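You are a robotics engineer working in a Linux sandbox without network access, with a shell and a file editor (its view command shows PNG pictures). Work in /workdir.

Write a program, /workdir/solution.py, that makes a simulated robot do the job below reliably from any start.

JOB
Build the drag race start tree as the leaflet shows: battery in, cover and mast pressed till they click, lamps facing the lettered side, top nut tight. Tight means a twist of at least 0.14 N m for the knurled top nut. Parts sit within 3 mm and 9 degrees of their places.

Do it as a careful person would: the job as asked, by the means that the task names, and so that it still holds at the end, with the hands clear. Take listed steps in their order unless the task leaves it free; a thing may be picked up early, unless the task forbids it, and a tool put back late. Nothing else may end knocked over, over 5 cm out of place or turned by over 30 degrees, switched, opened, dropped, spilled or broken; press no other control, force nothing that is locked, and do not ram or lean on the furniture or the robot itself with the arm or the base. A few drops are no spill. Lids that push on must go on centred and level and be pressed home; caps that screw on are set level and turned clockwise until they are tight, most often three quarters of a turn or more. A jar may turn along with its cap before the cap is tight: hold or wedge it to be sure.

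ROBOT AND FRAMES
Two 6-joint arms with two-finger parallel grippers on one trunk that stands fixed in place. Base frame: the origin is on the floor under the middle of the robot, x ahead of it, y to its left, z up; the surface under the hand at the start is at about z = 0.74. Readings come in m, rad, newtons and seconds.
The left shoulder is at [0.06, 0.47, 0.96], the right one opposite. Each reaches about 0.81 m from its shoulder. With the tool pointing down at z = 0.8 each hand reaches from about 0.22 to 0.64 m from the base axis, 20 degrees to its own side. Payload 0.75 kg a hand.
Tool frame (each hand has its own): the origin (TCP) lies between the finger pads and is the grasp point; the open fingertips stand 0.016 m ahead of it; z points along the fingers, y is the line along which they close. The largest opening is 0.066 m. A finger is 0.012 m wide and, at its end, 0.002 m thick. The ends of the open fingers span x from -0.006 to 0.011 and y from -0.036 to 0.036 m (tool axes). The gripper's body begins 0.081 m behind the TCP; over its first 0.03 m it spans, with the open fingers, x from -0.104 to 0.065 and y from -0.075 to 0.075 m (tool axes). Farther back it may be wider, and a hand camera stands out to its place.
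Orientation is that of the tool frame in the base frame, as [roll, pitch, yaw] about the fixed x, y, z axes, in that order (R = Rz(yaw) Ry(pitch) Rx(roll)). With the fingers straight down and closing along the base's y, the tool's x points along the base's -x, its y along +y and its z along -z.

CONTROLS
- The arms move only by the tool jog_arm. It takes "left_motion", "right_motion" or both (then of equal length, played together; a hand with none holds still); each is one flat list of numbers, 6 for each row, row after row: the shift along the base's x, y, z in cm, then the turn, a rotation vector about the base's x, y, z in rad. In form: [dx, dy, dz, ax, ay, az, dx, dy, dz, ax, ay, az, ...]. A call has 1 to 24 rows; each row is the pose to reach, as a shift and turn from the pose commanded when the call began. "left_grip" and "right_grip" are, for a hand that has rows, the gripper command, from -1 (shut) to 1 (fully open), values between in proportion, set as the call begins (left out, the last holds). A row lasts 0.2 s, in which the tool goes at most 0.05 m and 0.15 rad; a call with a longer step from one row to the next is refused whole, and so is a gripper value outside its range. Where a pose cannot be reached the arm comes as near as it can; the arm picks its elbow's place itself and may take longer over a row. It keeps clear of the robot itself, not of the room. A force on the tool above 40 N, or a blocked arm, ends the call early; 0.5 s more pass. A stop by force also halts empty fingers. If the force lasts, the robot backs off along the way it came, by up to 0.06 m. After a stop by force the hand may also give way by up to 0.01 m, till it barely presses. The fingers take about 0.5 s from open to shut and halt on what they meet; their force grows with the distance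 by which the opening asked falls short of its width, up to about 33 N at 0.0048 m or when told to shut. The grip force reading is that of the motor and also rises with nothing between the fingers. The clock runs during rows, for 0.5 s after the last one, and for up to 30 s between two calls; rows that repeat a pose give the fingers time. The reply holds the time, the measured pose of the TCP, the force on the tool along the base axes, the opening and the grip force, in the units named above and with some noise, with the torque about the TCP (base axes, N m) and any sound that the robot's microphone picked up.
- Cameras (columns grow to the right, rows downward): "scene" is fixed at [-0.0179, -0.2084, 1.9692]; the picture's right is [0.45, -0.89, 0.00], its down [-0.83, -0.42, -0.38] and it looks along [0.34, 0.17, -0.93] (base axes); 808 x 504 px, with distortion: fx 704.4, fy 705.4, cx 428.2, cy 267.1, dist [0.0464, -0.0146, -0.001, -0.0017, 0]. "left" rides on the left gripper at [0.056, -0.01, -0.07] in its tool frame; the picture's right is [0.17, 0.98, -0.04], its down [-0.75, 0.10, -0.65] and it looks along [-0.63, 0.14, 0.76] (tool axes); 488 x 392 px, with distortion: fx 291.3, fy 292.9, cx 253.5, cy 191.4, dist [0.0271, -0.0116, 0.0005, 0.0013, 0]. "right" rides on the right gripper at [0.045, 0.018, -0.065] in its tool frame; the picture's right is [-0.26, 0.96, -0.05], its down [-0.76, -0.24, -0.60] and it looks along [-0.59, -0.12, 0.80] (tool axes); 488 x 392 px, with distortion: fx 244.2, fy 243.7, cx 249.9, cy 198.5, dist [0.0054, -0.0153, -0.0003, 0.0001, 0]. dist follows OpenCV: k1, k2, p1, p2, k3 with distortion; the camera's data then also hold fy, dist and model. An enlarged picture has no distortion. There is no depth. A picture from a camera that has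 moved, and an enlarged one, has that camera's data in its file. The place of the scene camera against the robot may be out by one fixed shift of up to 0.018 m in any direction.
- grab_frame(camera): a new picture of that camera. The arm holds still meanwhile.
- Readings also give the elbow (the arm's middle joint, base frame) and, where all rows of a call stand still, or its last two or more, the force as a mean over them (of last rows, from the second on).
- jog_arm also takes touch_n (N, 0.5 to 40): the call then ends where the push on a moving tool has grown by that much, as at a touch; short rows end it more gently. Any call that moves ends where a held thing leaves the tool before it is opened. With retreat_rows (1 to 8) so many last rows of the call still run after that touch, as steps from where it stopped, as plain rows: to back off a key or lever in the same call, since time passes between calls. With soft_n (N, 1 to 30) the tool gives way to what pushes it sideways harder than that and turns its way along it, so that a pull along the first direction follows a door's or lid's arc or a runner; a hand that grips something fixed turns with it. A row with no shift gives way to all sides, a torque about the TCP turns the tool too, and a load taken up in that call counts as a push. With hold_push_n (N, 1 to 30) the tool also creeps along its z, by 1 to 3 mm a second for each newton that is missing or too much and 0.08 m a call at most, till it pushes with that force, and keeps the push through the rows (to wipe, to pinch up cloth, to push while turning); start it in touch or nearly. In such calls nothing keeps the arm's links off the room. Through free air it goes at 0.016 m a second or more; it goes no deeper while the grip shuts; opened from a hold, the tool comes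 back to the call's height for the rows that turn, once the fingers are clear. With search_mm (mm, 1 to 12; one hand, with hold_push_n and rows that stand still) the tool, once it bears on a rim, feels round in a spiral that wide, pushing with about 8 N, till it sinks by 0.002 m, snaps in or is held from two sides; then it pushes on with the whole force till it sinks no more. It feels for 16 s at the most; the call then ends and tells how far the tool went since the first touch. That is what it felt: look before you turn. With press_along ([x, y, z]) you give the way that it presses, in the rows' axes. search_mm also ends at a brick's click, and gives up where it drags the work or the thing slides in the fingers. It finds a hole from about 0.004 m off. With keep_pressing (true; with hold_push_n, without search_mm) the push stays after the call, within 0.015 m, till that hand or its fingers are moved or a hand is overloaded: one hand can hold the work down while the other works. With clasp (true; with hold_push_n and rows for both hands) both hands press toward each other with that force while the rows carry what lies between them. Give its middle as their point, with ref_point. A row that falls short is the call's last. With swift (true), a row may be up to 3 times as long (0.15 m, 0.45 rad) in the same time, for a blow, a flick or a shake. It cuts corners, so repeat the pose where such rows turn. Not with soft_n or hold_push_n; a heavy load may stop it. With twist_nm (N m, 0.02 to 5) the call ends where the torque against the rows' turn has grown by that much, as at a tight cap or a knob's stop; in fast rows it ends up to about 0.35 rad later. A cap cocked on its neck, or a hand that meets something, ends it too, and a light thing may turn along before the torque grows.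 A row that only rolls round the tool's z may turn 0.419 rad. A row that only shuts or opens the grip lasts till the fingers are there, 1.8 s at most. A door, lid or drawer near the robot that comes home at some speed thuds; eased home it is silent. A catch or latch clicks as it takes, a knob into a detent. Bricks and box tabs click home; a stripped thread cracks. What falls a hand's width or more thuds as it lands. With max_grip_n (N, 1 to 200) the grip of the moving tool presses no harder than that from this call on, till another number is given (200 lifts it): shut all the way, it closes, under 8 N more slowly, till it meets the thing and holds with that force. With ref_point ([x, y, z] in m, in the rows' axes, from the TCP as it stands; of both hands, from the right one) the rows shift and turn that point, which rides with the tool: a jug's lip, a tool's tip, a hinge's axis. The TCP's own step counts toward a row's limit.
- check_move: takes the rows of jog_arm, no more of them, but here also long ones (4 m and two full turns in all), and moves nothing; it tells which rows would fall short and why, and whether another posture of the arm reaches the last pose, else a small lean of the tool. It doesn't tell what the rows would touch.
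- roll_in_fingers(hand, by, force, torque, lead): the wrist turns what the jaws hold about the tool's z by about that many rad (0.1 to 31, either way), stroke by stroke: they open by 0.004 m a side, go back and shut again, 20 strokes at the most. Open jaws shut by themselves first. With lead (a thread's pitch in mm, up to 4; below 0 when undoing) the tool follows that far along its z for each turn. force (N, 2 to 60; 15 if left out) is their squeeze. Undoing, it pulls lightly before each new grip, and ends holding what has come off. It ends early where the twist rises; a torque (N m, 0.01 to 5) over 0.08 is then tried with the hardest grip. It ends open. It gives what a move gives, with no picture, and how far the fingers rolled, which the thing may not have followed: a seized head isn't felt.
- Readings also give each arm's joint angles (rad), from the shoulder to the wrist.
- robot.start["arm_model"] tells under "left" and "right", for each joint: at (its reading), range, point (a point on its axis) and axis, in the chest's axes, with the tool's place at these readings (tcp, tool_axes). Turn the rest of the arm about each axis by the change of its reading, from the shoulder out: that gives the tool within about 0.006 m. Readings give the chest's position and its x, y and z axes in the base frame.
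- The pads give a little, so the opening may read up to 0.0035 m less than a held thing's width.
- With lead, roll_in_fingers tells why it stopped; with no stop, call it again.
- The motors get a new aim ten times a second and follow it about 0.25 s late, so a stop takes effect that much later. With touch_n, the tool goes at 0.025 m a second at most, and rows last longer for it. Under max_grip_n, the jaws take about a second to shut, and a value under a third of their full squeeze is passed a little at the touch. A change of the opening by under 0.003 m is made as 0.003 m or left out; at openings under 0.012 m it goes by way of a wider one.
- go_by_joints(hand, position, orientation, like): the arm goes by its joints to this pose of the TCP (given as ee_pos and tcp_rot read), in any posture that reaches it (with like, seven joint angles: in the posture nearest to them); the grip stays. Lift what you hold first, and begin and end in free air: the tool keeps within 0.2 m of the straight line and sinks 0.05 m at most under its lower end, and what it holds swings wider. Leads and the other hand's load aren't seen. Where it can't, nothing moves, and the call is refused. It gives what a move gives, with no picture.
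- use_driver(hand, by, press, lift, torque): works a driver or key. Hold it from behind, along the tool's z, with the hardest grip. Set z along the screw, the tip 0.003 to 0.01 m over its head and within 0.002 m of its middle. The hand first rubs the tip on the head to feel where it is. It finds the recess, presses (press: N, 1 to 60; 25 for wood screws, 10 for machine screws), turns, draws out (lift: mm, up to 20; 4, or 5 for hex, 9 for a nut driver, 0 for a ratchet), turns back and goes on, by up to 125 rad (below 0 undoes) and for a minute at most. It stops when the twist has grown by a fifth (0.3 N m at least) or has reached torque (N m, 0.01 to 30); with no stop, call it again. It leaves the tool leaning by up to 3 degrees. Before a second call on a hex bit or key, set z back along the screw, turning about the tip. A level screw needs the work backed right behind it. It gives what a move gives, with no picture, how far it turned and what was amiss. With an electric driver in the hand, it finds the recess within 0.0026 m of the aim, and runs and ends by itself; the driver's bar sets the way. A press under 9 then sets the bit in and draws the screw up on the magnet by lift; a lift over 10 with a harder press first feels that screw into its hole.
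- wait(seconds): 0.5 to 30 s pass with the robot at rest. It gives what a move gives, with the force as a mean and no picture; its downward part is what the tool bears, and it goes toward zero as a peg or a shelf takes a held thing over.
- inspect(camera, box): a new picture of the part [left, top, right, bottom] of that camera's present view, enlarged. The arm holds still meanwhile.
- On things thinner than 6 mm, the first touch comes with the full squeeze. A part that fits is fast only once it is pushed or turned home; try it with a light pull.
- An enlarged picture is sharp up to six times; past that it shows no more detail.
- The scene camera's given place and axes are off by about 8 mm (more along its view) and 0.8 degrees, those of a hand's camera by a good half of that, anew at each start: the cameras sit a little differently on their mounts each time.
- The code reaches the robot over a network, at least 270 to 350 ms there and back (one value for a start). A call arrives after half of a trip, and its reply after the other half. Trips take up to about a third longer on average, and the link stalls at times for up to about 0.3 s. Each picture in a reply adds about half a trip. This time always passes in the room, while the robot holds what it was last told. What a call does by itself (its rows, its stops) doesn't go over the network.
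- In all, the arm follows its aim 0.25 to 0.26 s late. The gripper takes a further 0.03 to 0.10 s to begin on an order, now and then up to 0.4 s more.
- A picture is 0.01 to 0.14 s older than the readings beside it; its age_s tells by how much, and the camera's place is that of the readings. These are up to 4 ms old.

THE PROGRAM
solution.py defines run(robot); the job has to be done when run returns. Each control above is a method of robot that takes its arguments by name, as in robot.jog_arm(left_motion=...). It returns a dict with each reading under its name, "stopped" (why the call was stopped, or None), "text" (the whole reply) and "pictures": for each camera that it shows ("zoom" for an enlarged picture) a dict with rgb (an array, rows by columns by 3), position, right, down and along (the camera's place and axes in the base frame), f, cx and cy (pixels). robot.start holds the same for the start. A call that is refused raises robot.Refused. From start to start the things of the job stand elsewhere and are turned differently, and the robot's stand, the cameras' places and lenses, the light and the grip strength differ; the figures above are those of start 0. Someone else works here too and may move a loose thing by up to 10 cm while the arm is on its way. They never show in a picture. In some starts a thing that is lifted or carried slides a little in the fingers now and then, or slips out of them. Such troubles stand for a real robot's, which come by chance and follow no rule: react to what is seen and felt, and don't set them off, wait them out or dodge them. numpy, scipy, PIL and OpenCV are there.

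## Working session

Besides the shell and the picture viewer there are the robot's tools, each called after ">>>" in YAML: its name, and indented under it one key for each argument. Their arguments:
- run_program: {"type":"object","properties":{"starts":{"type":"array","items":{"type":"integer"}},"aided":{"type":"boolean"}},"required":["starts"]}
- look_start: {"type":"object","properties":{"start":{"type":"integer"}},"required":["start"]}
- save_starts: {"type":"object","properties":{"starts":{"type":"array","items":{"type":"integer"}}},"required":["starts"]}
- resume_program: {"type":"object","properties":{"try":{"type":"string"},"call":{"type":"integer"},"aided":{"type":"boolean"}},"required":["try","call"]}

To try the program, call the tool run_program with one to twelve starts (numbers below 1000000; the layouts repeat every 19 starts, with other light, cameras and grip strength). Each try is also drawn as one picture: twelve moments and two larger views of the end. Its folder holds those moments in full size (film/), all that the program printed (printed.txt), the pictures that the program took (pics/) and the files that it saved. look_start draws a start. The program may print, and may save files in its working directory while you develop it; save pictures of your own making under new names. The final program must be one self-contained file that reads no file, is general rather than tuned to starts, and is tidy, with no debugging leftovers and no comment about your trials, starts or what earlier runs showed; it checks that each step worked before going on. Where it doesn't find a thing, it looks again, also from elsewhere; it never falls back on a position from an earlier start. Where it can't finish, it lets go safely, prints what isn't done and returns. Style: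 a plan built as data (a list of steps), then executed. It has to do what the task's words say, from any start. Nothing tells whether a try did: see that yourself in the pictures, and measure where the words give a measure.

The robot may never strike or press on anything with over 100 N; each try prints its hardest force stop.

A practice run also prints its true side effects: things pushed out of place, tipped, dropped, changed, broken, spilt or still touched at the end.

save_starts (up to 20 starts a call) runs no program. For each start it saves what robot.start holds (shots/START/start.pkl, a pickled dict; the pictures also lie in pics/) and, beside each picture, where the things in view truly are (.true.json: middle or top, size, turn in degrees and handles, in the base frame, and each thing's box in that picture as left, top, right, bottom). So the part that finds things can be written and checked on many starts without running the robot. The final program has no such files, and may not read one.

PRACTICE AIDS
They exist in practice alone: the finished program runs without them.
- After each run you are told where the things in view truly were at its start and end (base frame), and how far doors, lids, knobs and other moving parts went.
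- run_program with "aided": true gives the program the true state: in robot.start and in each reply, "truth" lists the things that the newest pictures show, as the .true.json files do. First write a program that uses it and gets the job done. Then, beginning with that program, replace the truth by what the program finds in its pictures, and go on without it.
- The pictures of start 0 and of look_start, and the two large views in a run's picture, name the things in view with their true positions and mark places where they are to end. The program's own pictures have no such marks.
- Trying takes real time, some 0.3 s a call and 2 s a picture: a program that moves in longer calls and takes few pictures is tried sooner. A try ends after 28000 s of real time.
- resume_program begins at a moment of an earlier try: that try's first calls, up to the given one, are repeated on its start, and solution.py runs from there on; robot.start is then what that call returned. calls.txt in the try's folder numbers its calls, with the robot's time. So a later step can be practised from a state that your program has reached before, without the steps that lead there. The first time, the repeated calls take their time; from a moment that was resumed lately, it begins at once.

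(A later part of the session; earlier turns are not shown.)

View /workdir/tmp/ends050.png

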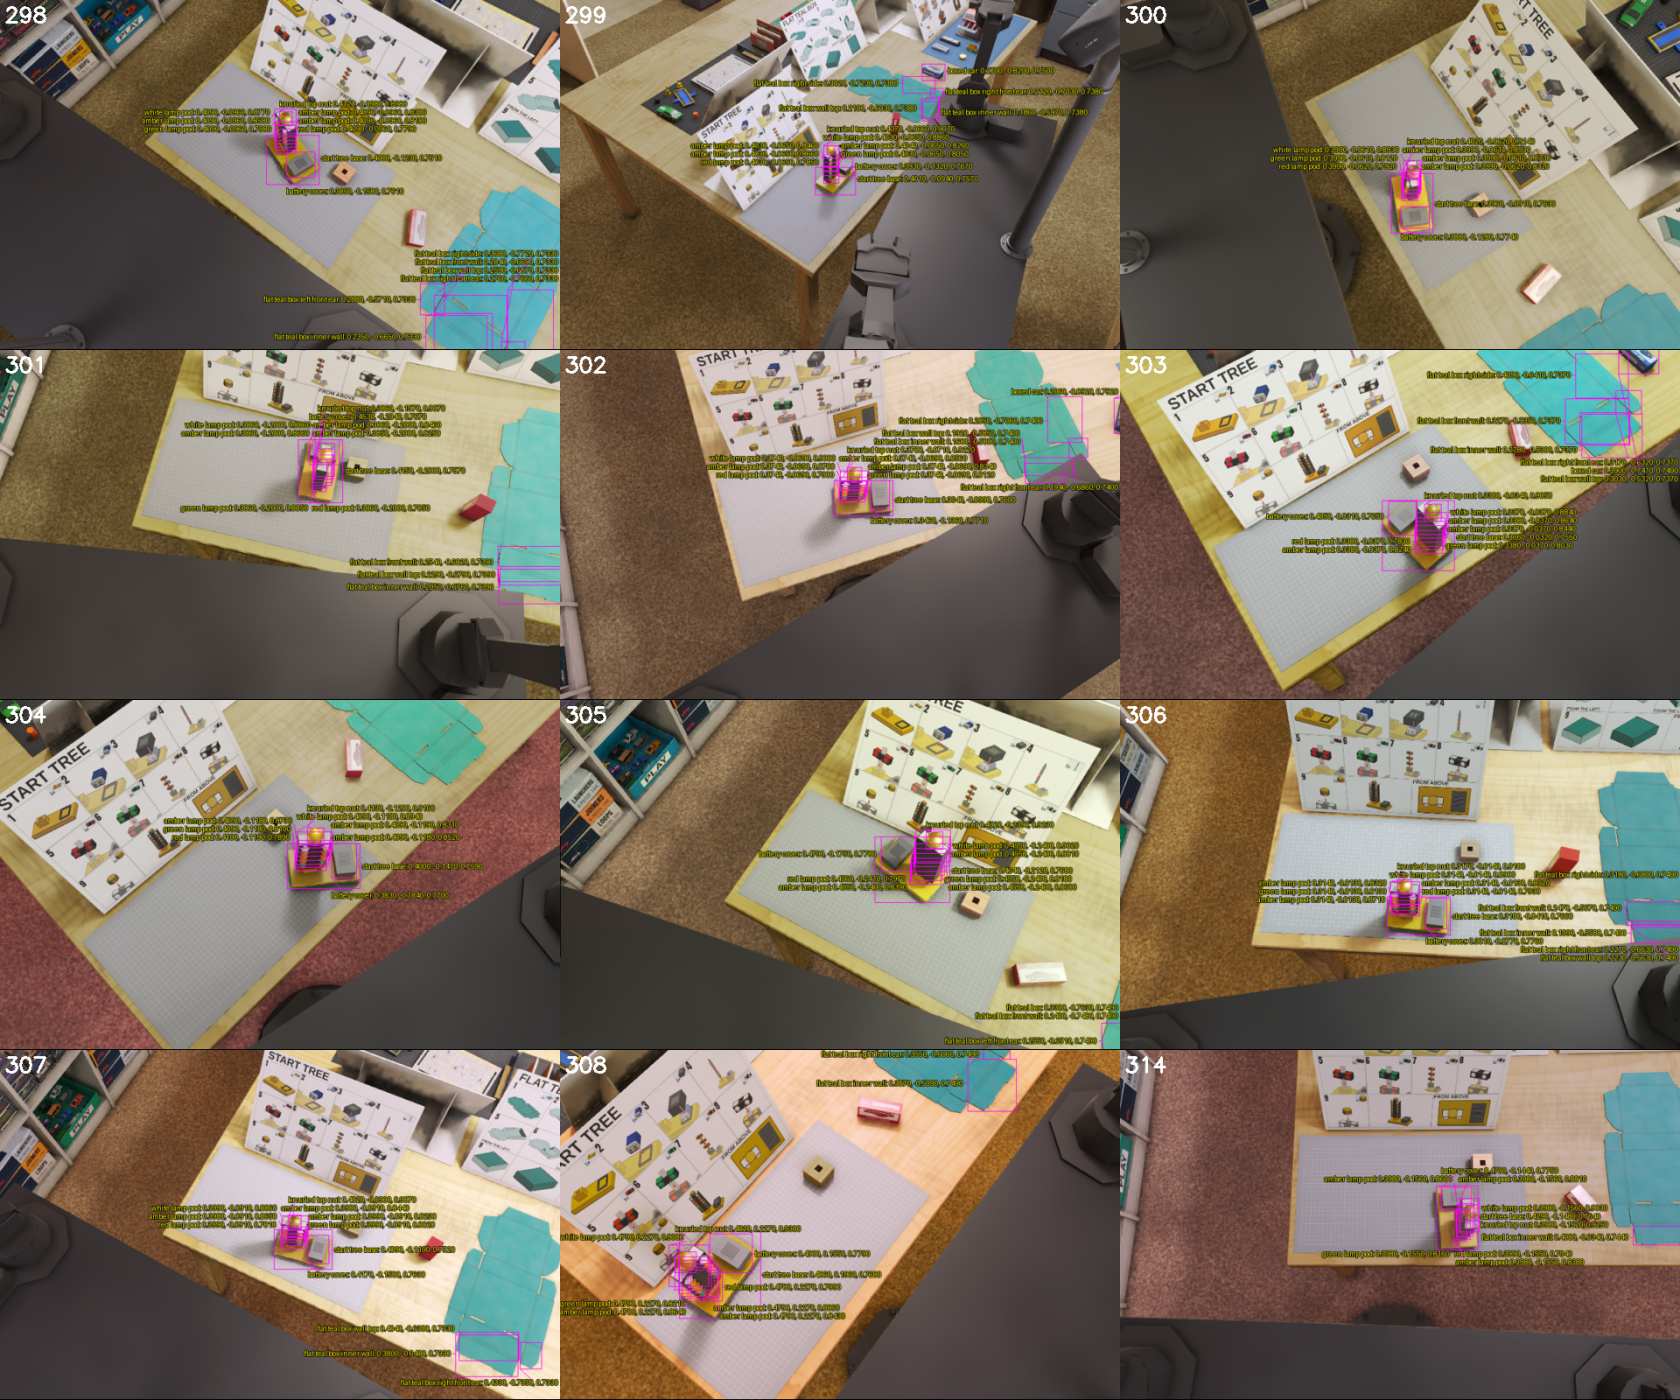

